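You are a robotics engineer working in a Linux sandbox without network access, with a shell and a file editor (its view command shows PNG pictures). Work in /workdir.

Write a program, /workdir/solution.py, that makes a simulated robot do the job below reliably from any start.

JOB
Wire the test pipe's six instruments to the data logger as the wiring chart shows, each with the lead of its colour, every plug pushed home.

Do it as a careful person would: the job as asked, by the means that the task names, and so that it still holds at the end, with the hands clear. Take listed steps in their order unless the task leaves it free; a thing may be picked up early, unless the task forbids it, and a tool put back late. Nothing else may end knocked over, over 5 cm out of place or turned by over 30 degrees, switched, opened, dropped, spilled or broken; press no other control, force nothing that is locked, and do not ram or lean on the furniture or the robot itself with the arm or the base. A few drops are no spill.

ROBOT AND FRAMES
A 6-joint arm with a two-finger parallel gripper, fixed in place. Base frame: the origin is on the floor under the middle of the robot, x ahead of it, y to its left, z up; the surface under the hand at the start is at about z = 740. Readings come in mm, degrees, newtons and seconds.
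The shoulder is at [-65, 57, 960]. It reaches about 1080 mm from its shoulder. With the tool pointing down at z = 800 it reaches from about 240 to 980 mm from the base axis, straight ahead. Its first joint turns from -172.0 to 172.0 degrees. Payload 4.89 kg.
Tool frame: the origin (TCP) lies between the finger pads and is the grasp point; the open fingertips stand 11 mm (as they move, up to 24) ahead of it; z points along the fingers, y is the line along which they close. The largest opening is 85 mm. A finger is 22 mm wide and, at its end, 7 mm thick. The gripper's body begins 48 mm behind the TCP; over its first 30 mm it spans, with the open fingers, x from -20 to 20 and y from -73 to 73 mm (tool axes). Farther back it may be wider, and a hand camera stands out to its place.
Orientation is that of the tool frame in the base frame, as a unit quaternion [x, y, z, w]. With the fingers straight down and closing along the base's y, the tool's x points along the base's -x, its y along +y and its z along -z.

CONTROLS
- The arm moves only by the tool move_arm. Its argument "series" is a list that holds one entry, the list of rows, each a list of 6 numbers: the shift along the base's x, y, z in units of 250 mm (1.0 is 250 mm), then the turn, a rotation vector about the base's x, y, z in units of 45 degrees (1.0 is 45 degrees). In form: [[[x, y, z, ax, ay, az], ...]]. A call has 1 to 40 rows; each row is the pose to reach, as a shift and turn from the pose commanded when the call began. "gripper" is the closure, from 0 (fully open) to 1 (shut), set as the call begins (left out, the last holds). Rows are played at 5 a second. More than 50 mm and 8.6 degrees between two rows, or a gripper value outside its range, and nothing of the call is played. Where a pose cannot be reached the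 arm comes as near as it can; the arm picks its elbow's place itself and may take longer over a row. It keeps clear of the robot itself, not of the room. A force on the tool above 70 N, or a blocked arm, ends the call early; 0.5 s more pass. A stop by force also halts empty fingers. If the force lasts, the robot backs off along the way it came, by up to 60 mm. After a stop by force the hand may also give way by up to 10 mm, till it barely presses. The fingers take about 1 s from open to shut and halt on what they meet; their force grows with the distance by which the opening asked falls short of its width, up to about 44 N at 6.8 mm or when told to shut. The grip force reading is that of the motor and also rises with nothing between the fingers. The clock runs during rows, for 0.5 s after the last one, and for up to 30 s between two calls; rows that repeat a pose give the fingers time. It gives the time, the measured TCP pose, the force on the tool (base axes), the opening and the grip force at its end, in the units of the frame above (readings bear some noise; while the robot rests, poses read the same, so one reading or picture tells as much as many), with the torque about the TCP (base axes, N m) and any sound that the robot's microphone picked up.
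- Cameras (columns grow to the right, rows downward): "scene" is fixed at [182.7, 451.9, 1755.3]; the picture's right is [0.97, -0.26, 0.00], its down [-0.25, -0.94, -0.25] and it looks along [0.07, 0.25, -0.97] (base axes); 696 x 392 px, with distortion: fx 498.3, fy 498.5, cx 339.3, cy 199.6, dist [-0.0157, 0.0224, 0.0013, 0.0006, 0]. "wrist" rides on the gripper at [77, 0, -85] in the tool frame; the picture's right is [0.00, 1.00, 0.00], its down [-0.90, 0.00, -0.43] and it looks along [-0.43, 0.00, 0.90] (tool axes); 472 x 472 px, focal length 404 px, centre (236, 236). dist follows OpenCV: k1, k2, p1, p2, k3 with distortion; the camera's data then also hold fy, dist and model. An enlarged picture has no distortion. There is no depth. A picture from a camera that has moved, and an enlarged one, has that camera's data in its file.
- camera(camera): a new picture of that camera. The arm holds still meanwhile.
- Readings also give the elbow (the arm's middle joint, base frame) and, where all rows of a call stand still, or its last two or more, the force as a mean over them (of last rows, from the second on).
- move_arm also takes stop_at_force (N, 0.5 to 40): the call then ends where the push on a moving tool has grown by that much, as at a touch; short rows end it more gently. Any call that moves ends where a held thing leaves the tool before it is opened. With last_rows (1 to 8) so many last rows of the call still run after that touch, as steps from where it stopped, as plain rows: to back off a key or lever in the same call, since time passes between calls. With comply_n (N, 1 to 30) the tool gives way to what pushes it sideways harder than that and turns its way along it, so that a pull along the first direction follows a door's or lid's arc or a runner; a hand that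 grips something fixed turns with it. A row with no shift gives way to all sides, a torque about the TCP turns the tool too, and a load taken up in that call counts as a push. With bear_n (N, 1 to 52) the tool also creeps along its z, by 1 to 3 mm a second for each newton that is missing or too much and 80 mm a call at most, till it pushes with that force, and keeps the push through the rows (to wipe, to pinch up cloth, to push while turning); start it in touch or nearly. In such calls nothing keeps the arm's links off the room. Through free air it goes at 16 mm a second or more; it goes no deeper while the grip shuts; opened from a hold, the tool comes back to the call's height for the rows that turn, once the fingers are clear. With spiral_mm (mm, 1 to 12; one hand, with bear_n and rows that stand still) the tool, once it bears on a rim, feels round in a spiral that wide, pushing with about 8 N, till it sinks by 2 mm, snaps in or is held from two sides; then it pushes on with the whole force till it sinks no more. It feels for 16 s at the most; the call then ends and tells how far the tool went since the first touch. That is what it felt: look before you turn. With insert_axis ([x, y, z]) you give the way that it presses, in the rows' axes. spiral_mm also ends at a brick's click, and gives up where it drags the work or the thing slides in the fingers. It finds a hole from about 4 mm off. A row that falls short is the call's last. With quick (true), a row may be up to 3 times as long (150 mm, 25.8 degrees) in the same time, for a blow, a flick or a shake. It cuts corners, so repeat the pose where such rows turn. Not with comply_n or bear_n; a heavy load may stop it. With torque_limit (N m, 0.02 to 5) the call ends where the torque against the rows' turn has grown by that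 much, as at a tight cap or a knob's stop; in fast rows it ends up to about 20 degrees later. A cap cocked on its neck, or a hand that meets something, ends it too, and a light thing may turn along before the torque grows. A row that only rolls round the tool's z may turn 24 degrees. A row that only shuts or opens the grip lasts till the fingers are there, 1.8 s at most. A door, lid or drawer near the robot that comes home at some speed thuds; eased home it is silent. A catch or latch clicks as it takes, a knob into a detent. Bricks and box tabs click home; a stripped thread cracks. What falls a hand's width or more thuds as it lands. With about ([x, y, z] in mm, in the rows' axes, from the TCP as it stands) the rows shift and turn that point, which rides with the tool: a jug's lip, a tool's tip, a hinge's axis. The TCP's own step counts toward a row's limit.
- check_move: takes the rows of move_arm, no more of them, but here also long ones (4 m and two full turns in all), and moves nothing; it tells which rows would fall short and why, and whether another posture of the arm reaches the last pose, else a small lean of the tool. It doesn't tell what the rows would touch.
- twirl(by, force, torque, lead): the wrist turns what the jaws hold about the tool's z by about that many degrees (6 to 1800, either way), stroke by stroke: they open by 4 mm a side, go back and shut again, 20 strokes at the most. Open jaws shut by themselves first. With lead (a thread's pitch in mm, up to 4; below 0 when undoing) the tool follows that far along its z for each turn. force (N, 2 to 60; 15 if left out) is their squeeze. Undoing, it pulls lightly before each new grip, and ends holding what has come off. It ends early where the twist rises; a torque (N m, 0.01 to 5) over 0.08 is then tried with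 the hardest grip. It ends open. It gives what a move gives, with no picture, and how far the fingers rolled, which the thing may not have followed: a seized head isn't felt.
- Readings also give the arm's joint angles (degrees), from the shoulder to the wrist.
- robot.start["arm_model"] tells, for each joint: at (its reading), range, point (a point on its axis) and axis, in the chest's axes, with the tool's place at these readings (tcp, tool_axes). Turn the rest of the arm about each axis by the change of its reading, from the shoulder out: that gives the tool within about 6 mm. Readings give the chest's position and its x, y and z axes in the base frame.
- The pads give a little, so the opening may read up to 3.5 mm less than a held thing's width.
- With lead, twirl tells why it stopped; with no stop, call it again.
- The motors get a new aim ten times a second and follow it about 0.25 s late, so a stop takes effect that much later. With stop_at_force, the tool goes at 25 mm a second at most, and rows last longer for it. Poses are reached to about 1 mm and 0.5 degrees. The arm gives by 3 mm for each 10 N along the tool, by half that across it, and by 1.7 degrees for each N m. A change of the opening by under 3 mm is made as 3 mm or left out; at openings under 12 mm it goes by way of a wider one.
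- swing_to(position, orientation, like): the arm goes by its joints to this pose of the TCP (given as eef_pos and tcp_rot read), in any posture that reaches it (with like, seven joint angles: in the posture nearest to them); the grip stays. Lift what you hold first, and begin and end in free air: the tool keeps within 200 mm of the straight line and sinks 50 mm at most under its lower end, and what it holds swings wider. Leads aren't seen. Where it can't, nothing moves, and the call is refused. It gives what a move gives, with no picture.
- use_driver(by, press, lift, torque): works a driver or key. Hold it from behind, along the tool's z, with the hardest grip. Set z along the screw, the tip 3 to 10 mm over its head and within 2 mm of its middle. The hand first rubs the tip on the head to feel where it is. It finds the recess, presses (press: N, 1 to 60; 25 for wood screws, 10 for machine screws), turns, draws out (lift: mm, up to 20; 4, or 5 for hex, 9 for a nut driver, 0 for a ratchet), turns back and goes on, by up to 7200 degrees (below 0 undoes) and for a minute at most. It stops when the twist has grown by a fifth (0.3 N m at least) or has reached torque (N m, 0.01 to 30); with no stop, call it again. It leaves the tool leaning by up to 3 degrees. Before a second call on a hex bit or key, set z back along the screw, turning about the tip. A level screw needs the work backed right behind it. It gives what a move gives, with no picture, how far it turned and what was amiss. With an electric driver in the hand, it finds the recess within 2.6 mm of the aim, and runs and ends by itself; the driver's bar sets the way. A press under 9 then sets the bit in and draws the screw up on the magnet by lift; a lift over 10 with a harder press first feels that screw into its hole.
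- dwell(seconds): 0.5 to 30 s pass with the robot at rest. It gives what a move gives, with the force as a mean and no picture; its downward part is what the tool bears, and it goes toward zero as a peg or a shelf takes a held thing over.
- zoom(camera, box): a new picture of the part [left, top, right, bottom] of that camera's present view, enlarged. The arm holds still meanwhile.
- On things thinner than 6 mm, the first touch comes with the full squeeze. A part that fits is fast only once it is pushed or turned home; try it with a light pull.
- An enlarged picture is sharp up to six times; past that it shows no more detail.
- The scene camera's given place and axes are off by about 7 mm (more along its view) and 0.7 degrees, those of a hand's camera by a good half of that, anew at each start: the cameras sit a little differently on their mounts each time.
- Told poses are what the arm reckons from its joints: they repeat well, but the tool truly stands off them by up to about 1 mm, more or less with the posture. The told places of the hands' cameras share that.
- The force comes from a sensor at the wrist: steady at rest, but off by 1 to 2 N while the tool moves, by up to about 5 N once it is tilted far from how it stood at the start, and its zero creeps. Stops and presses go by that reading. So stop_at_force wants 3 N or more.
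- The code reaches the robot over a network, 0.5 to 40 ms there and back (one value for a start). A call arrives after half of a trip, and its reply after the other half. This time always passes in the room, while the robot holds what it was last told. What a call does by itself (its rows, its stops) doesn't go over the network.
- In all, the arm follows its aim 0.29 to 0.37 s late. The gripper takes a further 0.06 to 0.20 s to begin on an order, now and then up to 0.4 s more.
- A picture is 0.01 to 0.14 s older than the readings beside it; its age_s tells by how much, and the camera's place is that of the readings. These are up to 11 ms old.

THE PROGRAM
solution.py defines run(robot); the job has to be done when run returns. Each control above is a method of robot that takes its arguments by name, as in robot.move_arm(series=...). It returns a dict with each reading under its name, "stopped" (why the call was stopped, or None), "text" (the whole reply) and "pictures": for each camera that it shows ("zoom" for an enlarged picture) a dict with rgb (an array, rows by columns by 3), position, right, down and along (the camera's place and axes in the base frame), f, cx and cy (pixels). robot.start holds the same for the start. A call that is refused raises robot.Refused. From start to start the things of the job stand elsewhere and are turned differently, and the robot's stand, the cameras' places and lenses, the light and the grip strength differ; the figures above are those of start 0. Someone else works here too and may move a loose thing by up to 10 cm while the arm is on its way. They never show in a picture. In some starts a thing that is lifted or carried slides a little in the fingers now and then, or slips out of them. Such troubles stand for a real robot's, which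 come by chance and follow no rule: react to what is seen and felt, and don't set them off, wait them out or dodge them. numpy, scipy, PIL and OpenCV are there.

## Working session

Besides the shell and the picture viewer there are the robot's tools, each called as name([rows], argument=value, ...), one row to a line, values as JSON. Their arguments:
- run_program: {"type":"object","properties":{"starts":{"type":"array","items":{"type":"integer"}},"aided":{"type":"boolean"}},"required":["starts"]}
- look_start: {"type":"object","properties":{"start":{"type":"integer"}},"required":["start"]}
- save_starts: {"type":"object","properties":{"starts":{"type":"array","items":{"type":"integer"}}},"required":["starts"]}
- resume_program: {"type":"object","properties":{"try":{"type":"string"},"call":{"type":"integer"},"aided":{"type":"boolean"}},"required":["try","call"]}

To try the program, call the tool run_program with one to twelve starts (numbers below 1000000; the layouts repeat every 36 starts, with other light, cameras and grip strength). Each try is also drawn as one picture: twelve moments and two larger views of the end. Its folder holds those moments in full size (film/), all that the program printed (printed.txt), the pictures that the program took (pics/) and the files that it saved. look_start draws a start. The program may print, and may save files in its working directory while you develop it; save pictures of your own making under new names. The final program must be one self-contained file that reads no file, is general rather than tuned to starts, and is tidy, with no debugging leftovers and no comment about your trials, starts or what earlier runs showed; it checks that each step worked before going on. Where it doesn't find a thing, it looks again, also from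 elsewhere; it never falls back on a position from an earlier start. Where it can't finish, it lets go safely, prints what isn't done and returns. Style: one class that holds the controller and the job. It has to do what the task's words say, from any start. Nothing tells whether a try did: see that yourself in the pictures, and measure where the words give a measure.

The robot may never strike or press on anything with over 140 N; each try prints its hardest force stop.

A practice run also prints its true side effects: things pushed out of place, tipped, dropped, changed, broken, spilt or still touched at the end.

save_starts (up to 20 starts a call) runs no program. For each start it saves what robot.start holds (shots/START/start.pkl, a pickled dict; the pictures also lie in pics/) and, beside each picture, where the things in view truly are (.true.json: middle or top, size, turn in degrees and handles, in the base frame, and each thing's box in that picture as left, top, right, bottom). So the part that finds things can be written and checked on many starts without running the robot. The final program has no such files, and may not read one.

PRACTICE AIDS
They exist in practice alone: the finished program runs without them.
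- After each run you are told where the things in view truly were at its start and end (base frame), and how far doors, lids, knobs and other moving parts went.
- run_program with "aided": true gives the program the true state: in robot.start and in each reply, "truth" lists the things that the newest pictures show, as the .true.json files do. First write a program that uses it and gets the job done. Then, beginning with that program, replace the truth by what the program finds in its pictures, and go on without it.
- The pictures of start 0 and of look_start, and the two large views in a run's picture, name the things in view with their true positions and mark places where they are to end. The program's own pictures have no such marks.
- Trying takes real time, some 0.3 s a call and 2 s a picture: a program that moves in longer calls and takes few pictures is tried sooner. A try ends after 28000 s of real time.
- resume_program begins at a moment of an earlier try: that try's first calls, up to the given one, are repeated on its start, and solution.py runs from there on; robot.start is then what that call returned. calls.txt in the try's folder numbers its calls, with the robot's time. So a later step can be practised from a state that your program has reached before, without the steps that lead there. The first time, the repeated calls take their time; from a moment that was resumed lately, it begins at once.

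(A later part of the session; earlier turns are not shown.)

run_program(starts=[91,50,42,52,56,62,63,66])

```text
start 91: the program ran to its end; ended at 99 s after 72 calls; force stops 0; side effects: none; picture: runs/033_start91/film.png
truly, at the start (base frame, mm): red lead middle [54.0, 789.0, 743.0]; red plug middle [97.0, 892.0, 746.0], turned -40.0 degrees; red plug middle [147.0, 851.0, 746.0], turned -40.0 degrees; yellow lead middle [210.0, 661.0, 744.0]; yellow plug middle [307.0, 723.0, 746.0], turned -72.0 degrees; yellow plug middle [320.0, 659.0, 746.0], turned -73.0 degrees; blue lead middle [163.0, 679.0, 744.0]; blue plug middle [196.0, 787.0, 746.0], turned -34.0 degrees; blue plug middle [248.0, 752.0, 747.0], turned -36.0 degrees; green lead middle [560.0, 298.0, 743.0]; green plug middle [561.0, 411.0, 746.0], turned -17.0 degrees; green plug middle [623.0, 392.0, 746.0], turned -17.0 degrees; orange lead middle [392.0, 485.0, 744.0]; orange plug middle [382.0, 592.0, 746.0], turned -11.0 degrees; orange plug middle [445.0, 586.0, 747.0], turned -16.0 degrees; white lead middle [430.0, 489.0, 743.0]
truly, at the end (base frame, mm): red lead middle [54.0, 789.0, 743.0]; red plug middle [97.0, 892.0, 746.0], turned -40.0 degrees; red plug middle [147.0, 851.0, 746.0], turned -40.0 degrees; yellow lead middle [212.0, 652.0, 744.0]; yellow plug middle [306.0, 722.0, 746.0], turned -67.0 degrees; yellow plug middle [319.0, 657.0, 746.0], turned -67.0 degrees; blue lead middle [157.0, 663.0, 743.0]; blue plug middle [196.0, 787.0, 746.0], turned -33.0 degrees; blue plug middle [278.0, 672.0, 746.0], turned -65.0 degrees; green lead middle [560.0, 298.0, 743.0]; green plug middle [561.0, 411.0, 746.0], turned -17.0 degrees; green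 plug middle [623.0, 392.0, 746.0], turned -17.0 degrees; orange lead middle [392.0, 485.0, 744.0]; orange plug middle [382.0, 592.0, 746.0], turned -11.0 degrees; orange plug middle [445.0, 586.0, 747.0], turned -16.0 degrees; white lead middle [430.0, 489.0, 743.0]
not wired: inlet pressure, inlet temperature, reference meter, port 1, port 2, port 3, port 4, port 5, port 6, test meter, outlet pressure, outlet temperature

start 50: the program ran to its end; ended at 53 s after 43 calls; force stops 0; side effects: none; picture: runs/033_start50/film.png
truly, at the start (base frame, mm): red lead middle [25.0, 856.0, 743.0]; red plug middle [107.0, 931.0, 746.0], turned -64.0 degrees; red plug middle [134.0, 873.0, 746.0], turned -64.0 degrees; yellow lead middle [190.0, 656.0, 743.0]; yellow plug middle [275.0, 731.0, 746.0], turned -65.0 degrees; yellow plug middle [302.0, 673.0, 746.0], turned -65.0 degrees; blue lead middle [85.0, 697.0, 743.0]; blue plug middle [173.0, 767.0, 746.0], turned -68.0 degrees; blue plug middle [197.0, 708.0, 746.0], turned -68.0 degrees; green lead middle [494.0, 392.0, 743.0]; green plug middle [591.0, 450.0, 746.0], turned -76.0 degrees; green plug middle [607.0, 388.0, 746.0], turned -76.0 degrees; orange lead middle [305.0, 519.0, 743.0]; orange plug middle [380.0, 601.0, 746.0], turned -59.0 degrees; orange plug middle [413.0, 546.0, 746.0], turned -59.0 degrees; white lead middle [371.0, 419.0, 743.0]
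truly, at the end (base frame, mm): red lead middle [25.0, 856.0, 743.0]; red plug middle [107.0, 931.0, 746.0], turned -64.0 degrees; red plug middle [134.0, 873.0, 746.0], turned -64.0 degrees; yellow lead middle [190.0, 656.0, 743.0]; yellow plug middle [275.0, 731.0, 746.0], turned -65.0 degrees; yellow plug middle [302.0, 673.0, 746.0], turned -65.0 degrees; blue lead middle [85.0, 697.0, 743.0]; blue plug middle [173.0, 767.0, 746.0], turned -68.0 degrees; blue plug middle [197.0, 708.0, 746.0], turned -68.0 degrees; green lead middle [494.0, 392.0, 743.0]; green plug middle [591.0, 450.0, 746.0], turned -76.0 degrees; green plug middle [607.0, 388.0, 746.0], turned -76.0 degrees; orange lead middle [305.0, 519.0, 743.0]; orange plug middle [380.0, 601.0, 746.0], turned -59.0 degrees; orange plug middle [413.0, 546.0, 746.0], turned -59.0 degrees; white lead middle [371.0, 419.0, 743.0]
not wired: inlet pressure, inlet temperature, reference meter, port 1, port 2, port 3, port 4, port 5, port 6, test meter, outlet pressure, outlet temperature

start 42: the program ran to its end; ended at 96 s after 68 calls; force stops 0; side effects: none; picture: runs/033_start42/film.png
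truly, at the start (base frame, mm): red lead middle [531.0, 629.0, 743.0]; red plug middle [641.0, 647.0, 746.0], turned -97.0 degrees; red plug middle [633.0, 584.0, 746.0], turned -97.0 degrees; yellow lead middle [497.0, 315.0, 745.0]; yellow plug middle [595.0, 386.0, 746.0], turned -69.0 degrees; yellow plug middle [595.0, 327.0, 746.0], turned -57.0 degrees; blue lead middle [538.0, 469.0, 743.0]; blue plug middle [644.0, 509.0, 746.0], turned -86.0 degrees; blue plug middle [648.0, 445.0, 746.0], turned -86.0 degrees; green lead middle [601.0, 1.0, 743.0]; green plug middle [711.0, -21.0, 746.0], turned -118.0 degrees; green plug middle [682.0, -78.0, 746.0], turned -118.0 degrees; orange lead middle [568.0, 249.0, 744.0]; orange plug middle [677.0, 269.0, 746.0], turned -94.0 degrees; orange plug middle [671.0, 206.0, 746.0], turned -97.0 degrees; white lead middle [480.0, 112.0, 743.0]
truly, at the end (base frame, mm): red lead middle [531.0, 629.0, 743.0]; red plug middle [641.0, 647.0, 746.0], turned -97.0 degrees; red plug middle [633.0, 584.0, 746.0], turned -97.0 degrees; yellow lead middle [502.0, 317.0, 744.0]; yellow plug middle [595.0, 386.0, 746.0], turned -69.0 degrees; yellow plug middle [610.0, 331.0, 746.0], turned -63.0 degrees; blue lead middle [538.0, 469.0, 743.0]; blue plug middle [644.0, 509.0, 746.0], turned -86.0 degrees; blue plug middle [648.0, 445.0, 746.0], turned -86.0 degrees; green lead middle [601.0, 1.0, 743.0]; green plug middle [711.0, -21.0, 746.0], turned -118.0 degrees; green plug middle [682.0, -78.0, 746.0], turned -118.0 degrees; orange lead middle [564.0, 288.0, 743.0]; orange plug middle [642.0, 401.0, 746.0], turned -48.0 degrees; orange plug middle [674.0, 207.0, 746.0], turned -107.0 degrees; white lead middle [480.0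, 112.0, 743.0]
not wired: inlet pressure, inlet temperature, reference meter, port 1, port 2, port 3, port 4, port 5, port 6, test meter, outlet pressure, outlet temperature

start 52: the program ran to its end; ended at 131 s after 95 calls; force stops 0; side effects: none; picture: runs/033_start52/film.png
truly, at the start (base frame, mm): red lead middle [140.0, 740.0, 743.0]; red plug middle [120.0, 849.0, 746.0], turned -6.0 degrees; red plug middle [184.0, 842.0, 746.0], turned -6.0 degrees; yellow lead middle [286.0, 541.0, 744.0]; yellow plug middle [299.0, 657.0, 746.0], turned -19.0 degrees; yellow plug middle [353.0, 627.0, 746.0], turned -19.0 degrees; blue lead middle [230.0, 660.0, 743.0]; blue plug middle [253.0, 770.0, 746.0], turned -29.0 degrees; blue plug middle [310.0, 740.0, 746.0], turned -29.0 degrees; green lead middle [509.0, 317.0, 743.0]; green plug middle [602.0, 381.0, 746.0], turned -72.0 degrees; green plug middle [622.0, 320.0, 746.0], turned -72.0 degrees; orange lead middle [323.0, 511.0, 764.0]; orange plug middle [409.0, 562.0, 750.0], turned -149.0 degrees; orange plug middle [435.0, 503.0, 746.0], turned 105.0 degrees; white lead middle [418.0, 385.0, 743.0]
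truly, at the end (base frame, mm): red lead middle [140.0, 740.0, 743.0]; red plug middle [120.0, 849.0, 746.0], turned -6.0 degrees; red plug middle [184.0, 842.0, 746.0], turned -6.0 degrees; yellow lead middle [286.0, 541.0, 744.0]; yellow plug middle [299.0, 657.0, 746.0], turned -20.0 degrees; yellow plug middle [353.0, 626.0, 746.0], turned -20.0 degrees; blue lead middle [230.0, 660.0, 743.0]; blue plug middle [253.0, 770.0, 746.0], turned -29.0 degrees; blue plug middle [310.0, 740.0, 746.0], turned -29.0 degrees; green lead middle [509.0, 317.0, 743.0]; green plug middle [602.0, 381.0, 746.0], turned -72.0 degrees; green plug middle [622.0, 320.0, 746.0], turned -72.0 degrees; orange lead middle [317.0, 486.0, 746.0]; orange plug middle [315.0, 578.0, 746.0], turned -171.0 degrees; orange plug middle [433.0, 491.0, 747.0], turned 85.0 degrees; white lead middle [418.0, 385.0, 743.0]
not wired: inlet pressure, inlet temperature, reference meter, port 1, port 2, port 3, port 4, port 5, port 6, test meter, outlet pressure, outlet temperature

start 56: the program ran to its end; ended at 93 s after 69 calls; force stops 0; side effects: none; picture: runs/033_start56/film.png
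truly, at the start (base frame, mm): red lead middle [74.0, 821.0, 743.0]; red plug middle [111.0, 925.0, 746.0], turned -36.0 degrees; red plug middle [163.0, 887.0, 746.0], turned -36.0 degrees; yellow lead middle [183.0, 601.0, 744.0]; yellow plug middle [217.0, 710.0, 746.0], turned -31.0 degrees; yellow plug middle [265.0, 675.0, 747.0], turned -29.0 degrees; blue lead middle [64.0, 751.0, 744.0]; blue plug middle [155.0, 817.0, 747.0], turned -72.0 degrees; blue plug middle [177.0, 756.0, 746.0], turned -70.0 degrees; green lead middle [490.0, 359.0, 743.0]; green plug middle [502.0, 471.0, 746.0], turned -22.0 degrees; green plug middle [561.0, 447.0, 746.0], turned -22.0 degrees; orange lead middle [254.0, 581.0, 744.0]; orange plug middle [340.0, 650.0, 746.0], turned -67.0 degrees; orange plug middle [364.0, 592.0, 746.0], turned -68.0 degrees; white lead middle [325.0, 488.0, 743.0]
truly, at the end (base frame, mm): red lead middle [74.0, 821.0, 743.0]; red plug middle [111.0, 925.0, 746.0], turned -36.0 degrees; red plug middle [163.0, 887.0, 746.0], turned -36.0 degrees; yellow lead middle [196.0, 586.0, 743.0]; yellow plug middle [217.0, 710.0, 746.0], turned -30.0 degrees; yellow plug middle [324.0, 608.0, 746.0], turned -66.0 degrees; blue lead middle [64.0, 751.0, 744.0]; blue plug middle [155.0, 817.0, 747.0], turned -72.0 degrees; blue plug middle [177.0, 756.0, 746.0], turned -70.0 degrees; green lead middle [490.0, 359.0, 743.0]; green plug middle [502.0, 471.0, 746.0], turned -22.0 degrees; green plug middle [561.0, 447.0, 746.0], turned -22.0 degrees; orange lead middle [256.0, 574.0, 744.0]; orange plug middle [340.0, 650.0, 746.0], turned -64.0 degrees; orange plug middle [364.0, 592.0, 746.0], turned -66.0 degrees; white lead middle [325.0, 488.0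, 743.0]
not wired: inlet pressure, inlet temperature, reference meter, port 1, port 2, port 3, port 4, port 5, port 6, test meter, outlet pressure, outlet temperature

start 62: the program ran to its end; ended at 94 s after 69 calls; force stops 0; side effects: none; picture: runs/033_start62/film.png
truly, at the start (base frame, mm): red lead middle [53.0, 688.0, 743.0]; red plug middle [127.0, 772.0, 746.0], turned -58.0 degrees; red plug middle [161.0, 717.0, 746.0], turned -58.0 degrees; yellow lead middle [217.0, 575.0, 744.0]; yellow plug middle [315.0, 634.0, 747.0], turned -74.0 degrees; yellow plug middle [330.0, 572.0, 746.0], turned -76.0 degrees; blue lead middle [203.0, 617.0, 744.0]; blue plug middle [226.0, 719.0, 746.0], turned -36.0 degrees; blue plug middle [291.0, 699.0, 746.0], turned -33.0 degrees; green lead middle [486.0, 336.0, 743.0]; green plug middle [570.0, 412.0, 746.0], turned -59.0 degrees; green plug middle [597.0, 355.0, 746.0], turned -66.0 degrees; orange lead middle [372.0, 460.0, 743.0]; orange plug middle [406.0, 565.0, 746.0], turned -35.0 degrees; orange plug middle [459.0, 529.0, 746.0], turned -35.0 degrees; white lead middle [381.0, 360.0, 743.0]
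truly, at the end (base frame, mm): red lead middle [53.0, 688.0, 743.0]; red plug middle [127.0, 772.0, 746.0], turned -58.0 degrees; red plug middle [161.0, 717.0, 746.0], turned -58.0 degrees; yellow lead middle [197.0, 566.0, 743.0]; yellow plug middle [233.0, 680.0, 746.0], turned -41.0 degrees; yellow plug middle [330.0, 572.0, 746.0], turned -78.0 degrees; blue lead middle [197.0, 620.0, 744.0]; blue plug middle [226.0, 720.0, 746.0], turned -39.0 degrees; blue plug middle [290.0, 698.0, 746.0], turned -37.0 degrees; green lead middle [486.0, 336.0, 743.0]; green plug middle [570.0, 412.0, 746.0], turned -59.0 degrees; green plug middle [597.0, 355.0, 746.0], turned -66.0 degrees; orange lead middle [372.0, 460.0, 743.0]; orange plug middle [406.0, 565.0, 746.0], turned -35.0 degrees; orange plug middle [459.0, 529.0, 746.0], turned -35.0 degrees; white lead middle [381.0, 360.0, 743.0]
not wired: inlet pressure, inlet temperature, reference meter, port 1, port 2, port 3, port 4, port 5, port 6, test meter, outlet pressure, outlet temperature

start 63: the program ran to its end; ended at 164 s after 114 calls; force stops 0; side effects: none; picture: runs/033_start63/film.png
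truly, at the start (base frame, mm): red lead middle [425.0, 526.0, 743.0]; red plug middle [536.0, 518.0, 746.0], turned -111.0 degrees; red plug middle [513.0, 458.0, 746.0], turned -111.0 degrees; yellow lead middle [492.0, 223.0, 744.0]; yellow plug middle [605.0, 224.0, 746.0], turned -106.0 degrees; yellow plug middle [587.0, 162.0, 746.0], turned -107.0 degrees; blue lead middle [466.0, 293.0, 744.0]; blue plug middle [570.0, 341.0, 746.0], turned -78.0 degrees; blue plug middle [574.0, 282.0, 746.0], turned -79.0 degrees; green lead middle [570.0, -103.0, 744.0]; green plug middle [684.0, -98.0, 747.0], turned -105.0 degrees; green plug middle [667.0, -160.0, 746.0], turned -105.0 degrees; orange lead middle [581.0, 234.0, 744.0]; orange plug middle [687.0, 263.0, 746.0], turned -92.0 degrees; orange plug middle [687.0, 199.0, 746.0], turned -92.0 degrees; white lead middle [566.0, -58.0, 744.0]
truly, at the end (base frame, mm): red lead middle [425.0, 526.0, 743.0]; red plug middle [536.0, 518.0, 746.0], turned -111.0 degrees; red plug middle [513.0, 458.0, 746.0], turned -111.0 degrees; yellow lead middle [508.0, 253.0, 746.0]; yellow plug middle [621.0, 261.0, 749.0], turned -110.0 degrees; yellow plug middle [592.0, 161.0, 746.0], turned -119.0 degrees; blue lead middle [466.0, 294.0, 744.0]; blue plug middle [567.0, 345.0, 746.0], turned -78.0 degrees; blue plug middle [577.0, 285.0, 746.0], turned -78.0 degrees; green lead middle [543.0, -111.0, 743.0]; green plug middle [631.0, -40.0, 746.0], turned -72.0 degrees; green plug middle [665.0, -158.0, 746.0], turned -103.0 degrees; orange lead middle [578.0, 267.0, 749.0]; orange plug middle [686.0, 267.0, 747.0], turned -109.0 degrees; orange plug middle [674.0, 208.0, 746.0], turned -108.0 degrees; white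 lead middle [559.0, -65.0, 744.0]
not wired: inlet pressure, inlet temperature, reference meter, port 1, port 2, port 3, port 4, port 5, port 6, test meter, outlet pressure, outlet temperature

start 66: the program ran to its end; ended at 96 s after 69 calls; force stops 0; side effects: none; picture: runs/033_start66/film.png
truly, at the start (base frame, mm): red lead middle [111.0, 741.0, 744.0]; red plug middle [121.0, 847.0, 746.0], turned -20.0 degrees; red plug middle [180.0, 832.0, 746.0], turned -26.0 degrees; yellow lead middle [278.0, 646.0, 743.0]; yellow plug middle [360.0, 724.0, 746.0], turned -63.0 degrees; yellow plug middle [389.0, 666.0, 746.0], turned -63.0 degrees; blue lead middle [172.0, 695.0, 743.0]; blue plug middle [249.0, 777.0, 746.0], turned -59.0 degrees; blue plug middle [281.0, 721.0, 746.0], turned -60.0 degrees; green lead middle [614.0, 332.0, 743.0]; green plug middle [622.0, 444.0, 746.0], turned -21.0 degrees; green plug middle [682.0, 422.0, 746.0], turned -21.0 degrees; orange lead middle [367.0, 477.0, 744.0]; orange plug middle [408.0, 581.0, 746.0], turned -35.0 degrees; orange plug middle [454.0, 543.0, 747.0], turned -36.0 degrees; white lead middle [395.0, 451.0, 744.0]
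truly, at the end (base frame, mm): red lead middle [111.0, 741.0, 744.0]; red plug middle [121.0, 847.0, 746.0], turned -20.0 degrees; red plug middle [180.0, 832.0, 746.0], turned -26.0 degrees; yellow lead middle [278.0, 646.0, 743.0]; yellow plug middle [360.0, 724.0, 746.0], turned -63.0 degrees; yellow plug middle [389.0, 666.0, 746.0], turned -63.0 degrees; blue lead middle [172.0, 695.0, 743.0]; blue plug middle [249.0, 777.0, 746.0], turned -59.0 degrees; blue plug middle [281.0, 721.0, 746.0], turned -60.0 degrees; green lead middle [614.0, 332.0, 743.0]; green plug middle [622.0, 444.0, 746.0], turned -21.0 degrees; green plug middle [682.0, 422.0, 746.0], turned -21.0 degrees; orange lead middle [376.0, 461.0, 743.0]; orange plug middle [409.0, 583.0, 746.0], turned -35.0 degrees; orange plug middle [503.0, 464.0, 746.0], turned -74.0 degrees; white lead middle [396.0, 443.0, 744.0]
not wired: inlet pressure, inlet temperature, reference meter, port 1, port 2, port 3, port 4, port 5, port 6, test meter, outlet pressure, outlet temperature
```

```bash
cd /workdir && for d in runs/033_*; do echo == $d; grep -v "] gauge\|] chart\|END\|inspect" $d/log.txt | cut -c1-150; done
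```

```text
== runs/033_start42
[4 v1] bench [750. 327.] 0.94 [730. 324.  -1.]
[7 v2] bench [750. 327.] 0.96 [724. 311.   0.]
[55 v14] unhook orange yellow [  37. -229.    3.] 44 176 191 47 0.0
[62 v14] grasp [ 41.4 -52.7  25.9] 0.0 [-0.1 -0.2 -0.1] [-0.2 -0.1  0.1] 12.8 34.0
== runs/033_start50
[4 v1] bench [406. 680.] 0.96 [422. 699.  44.]
[8 v2] bench [406. 680.] 0.94 [404. 708.  44.]
== runs/033_start52
[4 v1] bench [436. 650.] 0.95 [436. 657.  45.]
[7 v2] bench [436. 650.] 1.02 [433. 660.  45.]
[50 v14] unhook orange yellow [  21. -204.    3.] 54 116 101 53 0.0
[57 v14] grasp [ 52.3 -92.7  27.8] 0.0 [ 0.4 -0.3  0.3] [ 0.3 -0.4  0.4] 13.3 34.2
[92 v21] unhook orange yellow [  22. -206.    2.] 2 102 72 -10 0.46
[99 v21] grasp [ -41.  -126.1   32. ] 0.46 [ 0.2 -0.4  1. ] [ 0.4 -0.4  1.2] 13.0 33.6
== runs/033_start56
[4 v1] bench [359. 705.] 0.95 [377. 728.  45.]
[8 v2] bench [359. 705.] 0.94 [369. 733.  45.]
[54 v14] unhook yellow orange [   5. -257.    2.] -35 145 145 -37 0.0
[61 v14] grasp [ -29.4 -116.8   26.5] 0.0 [ 0.1 -0.2  0.3] [-0.  -0.2  0.4] 13.3 23.8
== runs/033_start62
[6 v1] bench [404. 676.] 0.93 [427. 675.  46.]
[9 v2] bench [404. 676.] 1.01 [436. 667.  45.]
[54 v14] unhook yellow blue [-146. -258.    2.] 33 168 123 34 0.0
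[61 v14] grasp [ -66.4 -111.    26. ] 0.0 [-0.5  0.   0.6] [-0.4  0.2  0.6] 12.9 44.5
[73 v15]   call: stopped in row 16: the force on the tool changed b None [0.2 0.2 1. ]
== runs/033_start63
[4 v1] bench [708. 217.] 0.85 [727. 206.   0.]
[6 v2] bench [708. 217.] 0.91 [730. 203.  -1.]
[53 v14] unhook yellow blue [ -44. -302.    2.] 31 177 192 38 0.03
[60 v14] grasp [ -15.2 -128.    25.8] 0.03 [ 0.2 -0.2 -0.1] [ 0.   0.  -0.2] 12.8 25.4
[71 v15]   call: stopped in row 16: the force on the tool changed b None [0.  0.3 0.5]
[96 v21] unhook green white [ 297. -230.    2.] 23 182 137 35 0.0
[104 v21] grasp [307.5 -48.7  25.6] 0.0 [-0.1  0.1 -0.1] [ 0.   0.2 -0.2] 15.2 26.0
[138 v28] unhook yellow orange [ -87. -215.    2.] -38 97 112 -39 0.08
[145 v28] grasp [-119.1 -118.9   26.5] 0.08 [-0.3  0.3  0.3] [-0.3  0.   0.3] 12.8 25.8
[155 v29]   call: stopped in row 16: the force on the tool changed b None [ 0.   0.1 -0.1]
== runs/033_start66
[6 v1] bench [503. 692.] 0.9 [459. 707.  46.]
[9 v2] bench [503. 692.] 0.93 [471. 699.  45.]
[56 v14] unhook orange white [ 105. -295.    2.] -32 170 170 -39 0.0
[64 v14] grasp [  96.6 -124.6   26.1] 0.0 [-0.4  0.   1. ] [-0.2  0.2  0.7] 12.7 24.0
== runs/033_start91
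[4 v1] bench [429. 705.] 0.95 [388. 695.  44.]
[8 v2] bench [429. 705.] 0.93 [407. 698.  44.]
[57 v14] unhook blue yellow [-113. -226.    2.] -32 156 126 -28 0.08
[65 v14] grasp [-146.2  -78.3   26.4] 0.08 [-0.2  0.2  0.2] [-0.4  0.4  0.3] 15.1 41.5
```

```bash
cd /workdir && ls && wc -l p*.py && cat build.sh && cat run_main.py && cat dbg.py
```

```text
base.py
build.sh
callof.sh
dbg.py
mont.py
old
p0_head.py
p1_motion.py
p2_bench.py
p3_see.py
p4_chart.py
p5_plan.py
p6_act.py
pics
resume.txt
run_collect.py
run_first.py
run_main.py
run_probe.py
run_resume.py
run_slide.py
runs
shots
show.py
solution.py
start0
summ.py
t_bright.py
t_census.py
t_chart.py
t_chart2.py
t_col.py
t_exp.py
t_gauge.py
t_held.py
t_hook.py
t_hook2.py
t_hue.py
t_lead.py
t_mate.py
t_near.py
t_plan.py
t_plug.py
t_rig.py
t_rig2.py
t_seat.py
t_shape.py
t_st.py
tmp
top.py
util.py
   89 p0_head.py
  221 p1_motion.py
  166 p2_bench.py
  198 p3_see.py
   48 p4_chart.py
  240 p5_plan.py
  461 p6_act.py
 1423 total
#!/bin/bash
cd /workdir
cat p0_head.py p1_motion.py p2_bench.py p3_see.py p4_chart.py p5_plan.py p6_act.py dbg.py ${1:-run_main.py} > solution.py
python -m pyflakes solution.py 2>/dev/null || python -c "import solution"


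def run(robot):
    Wiring(robot).work()
    def log(self, *a):  #DBG
        print(f"[{self.reading['time']:.0f} v{getattr(self, 'nviews', 0)}]", *a, file=open("log.txt", "a"))  #DBG
    def keep(self, view):  #DBG
        import pickle, os  #DBG
        self.nviews = getattr(self, "nviews", 0) + 1  #DBG
        os.makedirs("views", exist_ok=True)  #DBG
        v = {k: x for k, x in view.items() if k != "told"}  #DBG
        v["rgb"] = cv2.imencode(".png", view["rgb"].astype(np.uint8))[1]  #DBG
        v["bench"] = (self.origin, self.axes, self.mount)  #DBG
        v["state"] = (self.gains, [(SOCKETS.index(s), c) for s, c in self.seated.items()])  #DBG
        v["toldpose"] = (view["told"]["pos"], view["told"]["axes"])  #DBG
        pickle.dump(v, open(f"views/{self.nviews:03d}.pkl", "wb"))  #DBG
    FAULTS = {}  #DBG
    def fault(self, what, socket):  #DBG
        done = self.__dict__.setdefault("faults", set())  #DBG
        how = self.FAULTS.get((what, socket.name))  #DBG
        if how and (what, socket) not in done:  #DBG
            done.add((what, socket))  #DBG
            self.log("FAULT", what, socket.name, how)  #DBG
            if what == "put_down":  #DBG
                raise Trouble("test")  #DBG
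            self.move(*self.measured())  #DBG
            self.move(self.pos - how * self.axes[:, 1], step=1, hold=2)  #DBG
            self.log("pulled", (self.force() @ self.axes).round(1))  #DBG
```

```bash
cd /workdir && cat p0_head.py p1_motion.py
```

```text
"""Wires the test pipe's six instruments to the data logger, as the wiring chart shows.

Lengths are in mm, angles in degrees, forces in N. The bench frame has its origin on the table under the middle of
the logger's socket face: x to the right along the pipe, y into the sockets, z up. A plug's frame has its origin in
the middle of its body: x toward the pin, y across, z up.
"""
from collections import Counter, namedtuple
from itertools import permutations, product

import cv2
import numpy as np
from scipy import ndimage
from scipy.optimize import isotonic_regression, least_squares, linear_sum_assignment
from scipy.spatial.distance import cdist
from scipy.spatial.transform import Rotation

Kind = namedtuple("Kind", "width pin hole round")
Socket = namedtuple("Socket", "name place kind light")
Plug = namedtuple("Plug", "colour pos rot score")
Grip = namedtuple("Grip", "pos rot opening cost")

BARREL = Kind(width=13.0, pin=9.5, hole=(3.2, 3.2), round=True)
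JACK = Kind(width=13.0, pin=14.0, hole=(2.2, 2.2), round=True)
USB = Kind(width=15.0, pin=13.0, hole=(6.4, 4.4), round=False)

SOCKETS = (
    Socket("inlet pressure", (-300, 16, 48.8), BARREL, True),
    Socket("inlet temperature", (-240, 16, 48.8), JACK, True),
    Socket("reference meter", (-180, 16, 48.8), USB, False),
    Socket("port 1", (-100, 0, 35.8), BARREL, False),
    Socket("port 2", (-60, 0, 35.8), JACK, False),
    Socket("port 3", (-20, 0, 35.8), USB, False),
    Socket("port 4", (20, 0, 35.8), USB, False),
    Socket("port 5", (60, 0, 35.8), BARREL, False),
    Socket("port 6", (100, 0, 35.8), JACK, False),
    Socket("test meter", (180, 16, 48.8), USB, False),
    Socket("outlet pressure", (240, 16, 48.8), BARREL, True),
    Socket("outlet temperature", (300, 16, 48.8), JACK, True),
)
INSTRUMENTS, PORTS = SOCKETS[:3] + SOCKETS[9:], SOCKETS[3:9]
HUES = {"red": 359, "orange": 24, "yellow": 47, "green": 135, "blue": 224}
COLOURS = (*HUES, "white")

TABLE_Z, LOGGER_WIDTH = 740.0, 250.0
BODY_LENGTH, BODY_HEIGHT, BODY_ROUNDING = 28.0, 13.0, 2.0
SLEEVE_LENGTH, SLEEVE_RADII = 10.0, (4.4, 2.8)
CORD_LENGTH, CORD_WIDTH, CORD_STEP = 345.0, 4.0, 6.0
FULL_OPENING, FINGER_REACH, FINGER_WIDTH = 85.0, 24.4, 22.0
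FINGER_THICKNESS = (0, 7, 14, 70), (9, 13, 14, 59)
UPPER_ARM, FOREARM, WRIST_LINK, WRIST_ASIDE, WRIST_BEHIND_TCP = 425.0, 392.0, 100.0, 133.0, 242.0
LEAST_SPAN, GREATEST_SPAN, WRIST_ROLL = 165.0, 795.0, 166.0
STEEPEST_RISE = (60, 140), (105, 73)
CARRY_HEIGHT, HOVER_HEIGHT = 62.0, 78.0
SEATING_PUSH, HARDEST_PUSH = 17.0, 36.0
WIRED_LEADS_END, SPARE_LEADS_END, SPARE_LEADS_SIDE, LEAD_SPACING = -188.0, -411.0, 320.0, 115.0
SPREAD, ROUNDS = 130.0, 60
BLEED = 0.4
LYING_FLAT, LYING_ANYHOW = (4, 4, 0.05, 0.1, 0.1, 10), (4, 4, 4, 8, 8, 10)
HELD_AS_TAKEN, HELD_ANYHOW = (1.5, 0.5, 0.2, 0.3, 0.3, 1), (4, 0.5, 3, 0.3, 12, 1)
IN_SOCKET = (4, 1, 0.3, 0.5, 1, 3)
HELD_PLUG_BOX = (126, 200, 346, 420)
UP = np.array([0.0, 0.0, 1.0])


class Trouble(Exception):
    """A step did not work out."""


class Wiring:
    """The arm's controller and the wiring job."""

    def __init__(self, robot):
        self.robot = robot
        self.reading = robot.start
        self.pos, self.rot = self.measured()
        self.opening = FULL_OPENING
        self.sounds = ""
        self.arm_base = np.add(robot.start["chest position"], robot.start["arm_model"]["point"][0])
        self.mount = np.zeros(6)
        self.origin, self.axes = np.array([0.0, 0.0, TABLE_Z]), np.eye(3)
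        self.gains = np.ones(3, np.float32)
        self.plan = {}
        self.seated = {}
        self.loose = []
        self.overview = []
        self.setbacks, self.drawings, self.unhookings = Counter(), Counter(), Counter()
        self.tried = []
        self.twisted = set()

    # ---------------------------------------------------------------- geometry

    @staticmethod
    def turn(axis, degrees):
        return Rotation.from_rotvec(np.radians(degrees) * np.asarray(axis, float)).as_matrix()

    def to_base(self, points):
        return self.origin + np.asarray(points, float) @ self.axes.T

    def to_bench(self, points):
        return (np.asarray(points, float) - self.origin) @ self.axes

    def set_bench(self, x, y, z, heading):
        self.origin, self.axes = np.array([x, y, z], float), self.turn(UP, heading - 90)

    def attitude(self, yaw=0.0, pitch=0.0):
        """Tool orientation: yaw to the left of facing the sockets, fingers pitched forward from straight down."""
        fingers_down = np.array([[0.0, -1, 0], [-1, 0, 0], [0, 0, -1]])
        return self.axes @ self.turn(UP, yaw) @ self.turn([1, 0, 0], pitch) @ fingers_down

    def arm_shape(self, pos, rot):
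        """At this tool pose: the span from shoulder to wrist, the upper arm's rise and the first joint's angle."""
        wrist = pos - WRIST_BEHIND_TCP * rot[:, 2] - self.arm_base
        outward = np.sqrt(max(wrist[0] ** 2 + wrist[1] ** 2 - WRIST_ASIDE ** 2, 0.0))
        lean = np.arctan2(rot[:2, 2] @ wrist[:2] / np.linalg.norm(wrist[:2]), -rot[2, 2])
        ahead, up = outward - WRIST_LINK * np.cos(lean), wrist[2] - WRIST_LINK * np.sin(lean)
        span = np.hypot(ahead, up)
        bend = np.arccos(np.clip((UPPER_ARM ** 2 + span ** 2 - FOREARM ** 2) / (2 * UPPER_ARM * span), -1, 1))
        swivel = np.arctan2(wrist[1], wrist[0]) - np.arctan2(WRIST_ASIDE, outward)
        return span, np.degrees(np.arctan2(up, ahead) + bend), np.degrees(swivel)

    def stretch(self, pos, rot):
        """How far the arm is from fully stretched at this tool pose (below 0: out of comfortable reach)."""
        return GREATEST_SPAN - self.arm_shape(pos, rot)[0]

    def cramped(self, pos, rot):
        """Whether the arm would fold up against the robot's body at this tool pose."""
        span, rise, swivel = self.arm_shape(pos, rot)
        return span < LEAST_SPAN or rise > np.interp(swivel, *STEEPEST_RISE)

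    def yaw_of(self, direction):
        x, y, _ = direction @ self.axes
        return np.degrees(np.arctan2(-x, y))

    def shoulder_yaw(self, pos, rot):
        outward = pos - WRIST_BEHIND_TCP * rot[:, 2] - self.arm_base
        return self.yaw_of(outward) - np.degrees(np.arcsin(min(WRIST_ASIDE / np.hypot(*outward[:2]), 1)))

    def tool_yaw(self, pos, rot):
        """The tool's yaw, counted the way round in which the arm's last joint gets there."""
        shoulder = self.shoulder_yaw(pos, rot)
        return shoulder + (self.yaw_of(-rot[:, 0]) - shoulder + 180) % 360 - 180

    def allowed(self, pos, rot):
        """This orientation, turned as far as needed to keep the arm's last joint off its ends."""
        roll = self.tool_yaw(pos, rot) - self.shoulder_yaw(pos, rot)
        return self.turn(UP, np.clip(roll, -WRIST_ROLL, WRIST_ROLL) - roll) @ rot

    def roomy(self, pos, rot):
        """This position, moved toward or away from the robot till the arm is neither stretched nor cramped."""
        outward = (pos - WRIST_BEHIND_TCP * rot[:, 2] - self.arm_base) * [1, 1, 0]
        outward = outward / np.linalg.norm(outward)
        for distance in np.arange(0, 400, 3):
            for place in (pos + distance * outward, pos - distance * outward):
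                if self.stretch(place, rot) >= 0 and not self.cramped(place, rot):
                    return place
        return pos

    def within_reach(self, pos, rot):
        """The nearest pose to this one at which the arm is neither stretched, cramped nor twisted too far."""
        pos = self.roomy(pos, rot)
        return pos, self.allowed(pos, rot)

    # ---------------------------------------------------------------- motion

    def note(self, reading):
        self.reading = reading
        self.sounds += str(reading.get("heard") or "")
        if reading["stopped"] or reading.get("heard") not in (None, "snap"): self.log("  call:", str(reading["stopped"])[:50], reading.get("heard"), self.force().round(1))  #DBG

    def measured(self):
        return np.array(self.reading["eef_pos"], float), Rotation.from_quat(self.reading["tcp_rot"]).as_matrix()

    def force(self):
        return np.array(self.reading.get("mean force", self.reading["contact_force"]), float)

    def waypoints(self, poses, step):
        """Straight lines from the tool's pose through these poses, cut into steps."""
        rows, pos, rot = [], self.pos, self.rot
        for to_pos, to_rot in poses:
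            spin = self.tool_yaw(to_pos, to_rot) - self.tool_yaw(pos, rot)
            tilt = Rotation.from_matrix(self.turn(UP, -spin) @ to_rot @ rot.T).as_rotvec(degrees=True)
            turning = abs(spin) + np.linalg.norm(tilt)
            count = int(np.ceil(max(np.linalg.norm(to_pos - pos) / step, turning / 8, 1) - 1e-6))
            rows += [(pos + (to_pos - pos) * share, self.turn(UP, spin * share) @ self.turn(tilt, share) @ rot)
                     for share in np.arange(1, count + 1) / count]
            pos, rot = to_pos, to_rot
        return rows

    def follow(self, poses, step=45.0, hold=0, opening=None, **options):
        """Takes the tool through these poses in straight lines; returns why it stopped early, or None."""
        rows = self.waypoints(poses, step)
        rows += rows[-1:] * hold
        if opening is not None:
            self.opening = float(np.clip(opening, 0, FULL_OPENING))
            options["gripper"] = 1 - self.opening / FULL_OPENING
        for first in range(0, len(rows), 21):
            part = rows[first:first + 21]
            series = [[*((p - self.pos) / 250).tolist(),
                       *(Rotation.from_matrix(r @ self.rot.T).as_rotvec(degrees=True) / 45).tolist()] for p, r in part]
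            self.note(self.robot.move_arm(series=[series], **options))
            pos, rot = self.measured()
            if self.reading["stopped"]:
                self.pos, self.rot = pos, rot
                return self.reading["stopped"]
            self.pos, self.rot = np.array(part[-1][0], float), part[-1][1]
            if np.linalg.norm(pos - self.pos) > 8 and np.linalg.norm(self.force()) < 5:
                self.log("  resync", (pos - self.pos).round(1), [l for l in self.reading["text"].split("\n") if "short" in l])  #DBG
                aim = self.pos
                self.settle()
                if np.linalg.norm(self.pos - aim) > 8:
                    return "it fell short"
        return None

    def settle(self):
        """Waits till the arm rests in free air, and counts further moves from where it then stands."""
        for _ in range(5):
            before = self.measured()[0]
            self.note(self.robot.dwell(seconds=0.5))
            if np.linalg.norm(self.measured()[0] - before) < 0.5:
                break
        self.pos, self.rot = self.measured()

    def move(self, pos=None, rot=None, **options):
        return self.follow([(self.pos if pos is None else np.asarray(pos, float),
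                             self.rot if rot is None else rot)], **options)

    def travel(self, pos, rot, height, **options):
        """Goes to a pose with the TCP at least this high over the table while it crosses."""
        level = self.origin[2] + height
        start, end = self.pos.copy(), np.array(pos, float)
        start[2], end[2] = max(start[2], level), max(end[2], level)
        poses = [(start, self.rot)] if start[2] > self.pos[2] + 1 else []
        poses.append((end, rot))
        if end[2] > pos[2] + 1:
            poses.append((np.array(pos, float), rot))
        way = [(self.roomy(pos, rot), rot) for pos, rot in self.waypoints(poses, 42)]
        stopped = self.follow(way, **options)
        if stopped:
            self.withdraw()
            raise Trouble(f"the arm was held up ({stopped})")

    def withdraw(self):
        """Raises the hand and takes the arm back to the posture that it began in."""
        start = self.robot.start
        self.move(np.r_[self.pos[:2], max(self.pos[2], TABLE_Z + 220)])
        try:
            self.note(self.robot.swing_to(position=list(start["eef_pos"]), orientation=list(start["tcp_rot"]),
                                          like=list(start["joint angles"])))
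        except self.robot.Refused as refusal:
            print(f"the arm stays where it is: {refusal}")
        self.settle()

    def look_from(self, place, yaw=0.0, pitch=0.0, opening=FULL_OPENING):
        self.travel(*self.within_reach(self.to_base(place), self.attitude(yaw, pitch)), 115, opening=opening)
        self.settle()
        return self.picture()

    # ---------------------------------------------------------------- pictures

    @staticmethod
    def view_of(picture):
        axes = np.array([picture[key] for key in ("right", "down", "along")], float).T
        return {"rgb": picture["rgb"].astype(np.float32), "pos": np.array(picture["position"], float), "axes": axes,
                "f": np.array([picture["f"], picture.get("fy", picture["f"])]),
                "centre": np.array([picture["cx"], picture["cy"]]), "dist": picture.get("dist")}

    @staticmethod
    def remounted(view, mount):
        return {**view, "pos": view["pos"] + view["axes"] @ mount[:3],
                "axes": view["axes"] @ Rotation.from_rotvec(mount[3:], degrees=True).as_matrix()}

    def picture(self, box=None):
        """A view of the hand's camera, enlarged to the box if there is one, with the mount's error taken out."""
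        if box is None:
            picture = self.robot.camera(camera="wrist")["pictures"]["wrist"]
        else:
            picture = self.robot.zoom(camera="wrist", box=[int(v) for v in box])["pictures"]["zoom"]
        view = {**self.remounted(self.view_of(picture), self.mount), "told": self.view_of(picture),
                "tool": self.measured(), "opening": self.reading["grip_width"]}
        self.keep(view)  #DBG
        return view

    @staticmethod
    def project(view, points):
        local = (np.asarray(points, float) - view["pos"]) @ view["axes"]
        xy = local[..., :2] / np.maximum(local[..., 2:], 1.0)
        if view["dist"] is not None:
            r2 = np.minimum((xy ** 2).sum(-1, keepdims=True), 2.0)
            xy = xy * (1 + view["dist"][0] * r2 + view["dist"][1] * r2 ** 2)
        return xy * view["f"] + view["centre"] - 0.5

    def sample(self, view, image, points, outside=np.nan):
        uv = self.project(view, points).astype(np.float32)
        return cv2.remap(image, uv[..., 0], uv[..., 1], cv2.INTER_LINEAR, borderValue=(outside,) * 3)

    def unhidden(self, view):
        """1 where the picture shows the room, 0 where it may show the fingers."""
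        mask = np.ones(view["rgb"].shape[:2], np.float32)
        if "tool" in view:
            pos, rot = view["tool"]
            half = view["opening"] / 2
            tip = FINGER_REACH + 2 - 12.5 * (view["opening"] / FULL_OPENING) ** 3
            for side in (-1, 1):
                corners = [(x, side * y, z) for x in (-13, 13) for y, z in
                           ((half - 1.5, tip), (half + 10, tip), (half + 32, tip - 38), (half - 1.5, tip - 45),
                            (max(half - 14, 0), tip - 70), (half + 50, tip - 70))]
                outline = self.project(view, pos + np.array(corners) @ rot.T)
                cv2.fillConvexPoly(mask, cv2.convexHull(outline.round().astype(np.int32)), 0)
        return mask
```

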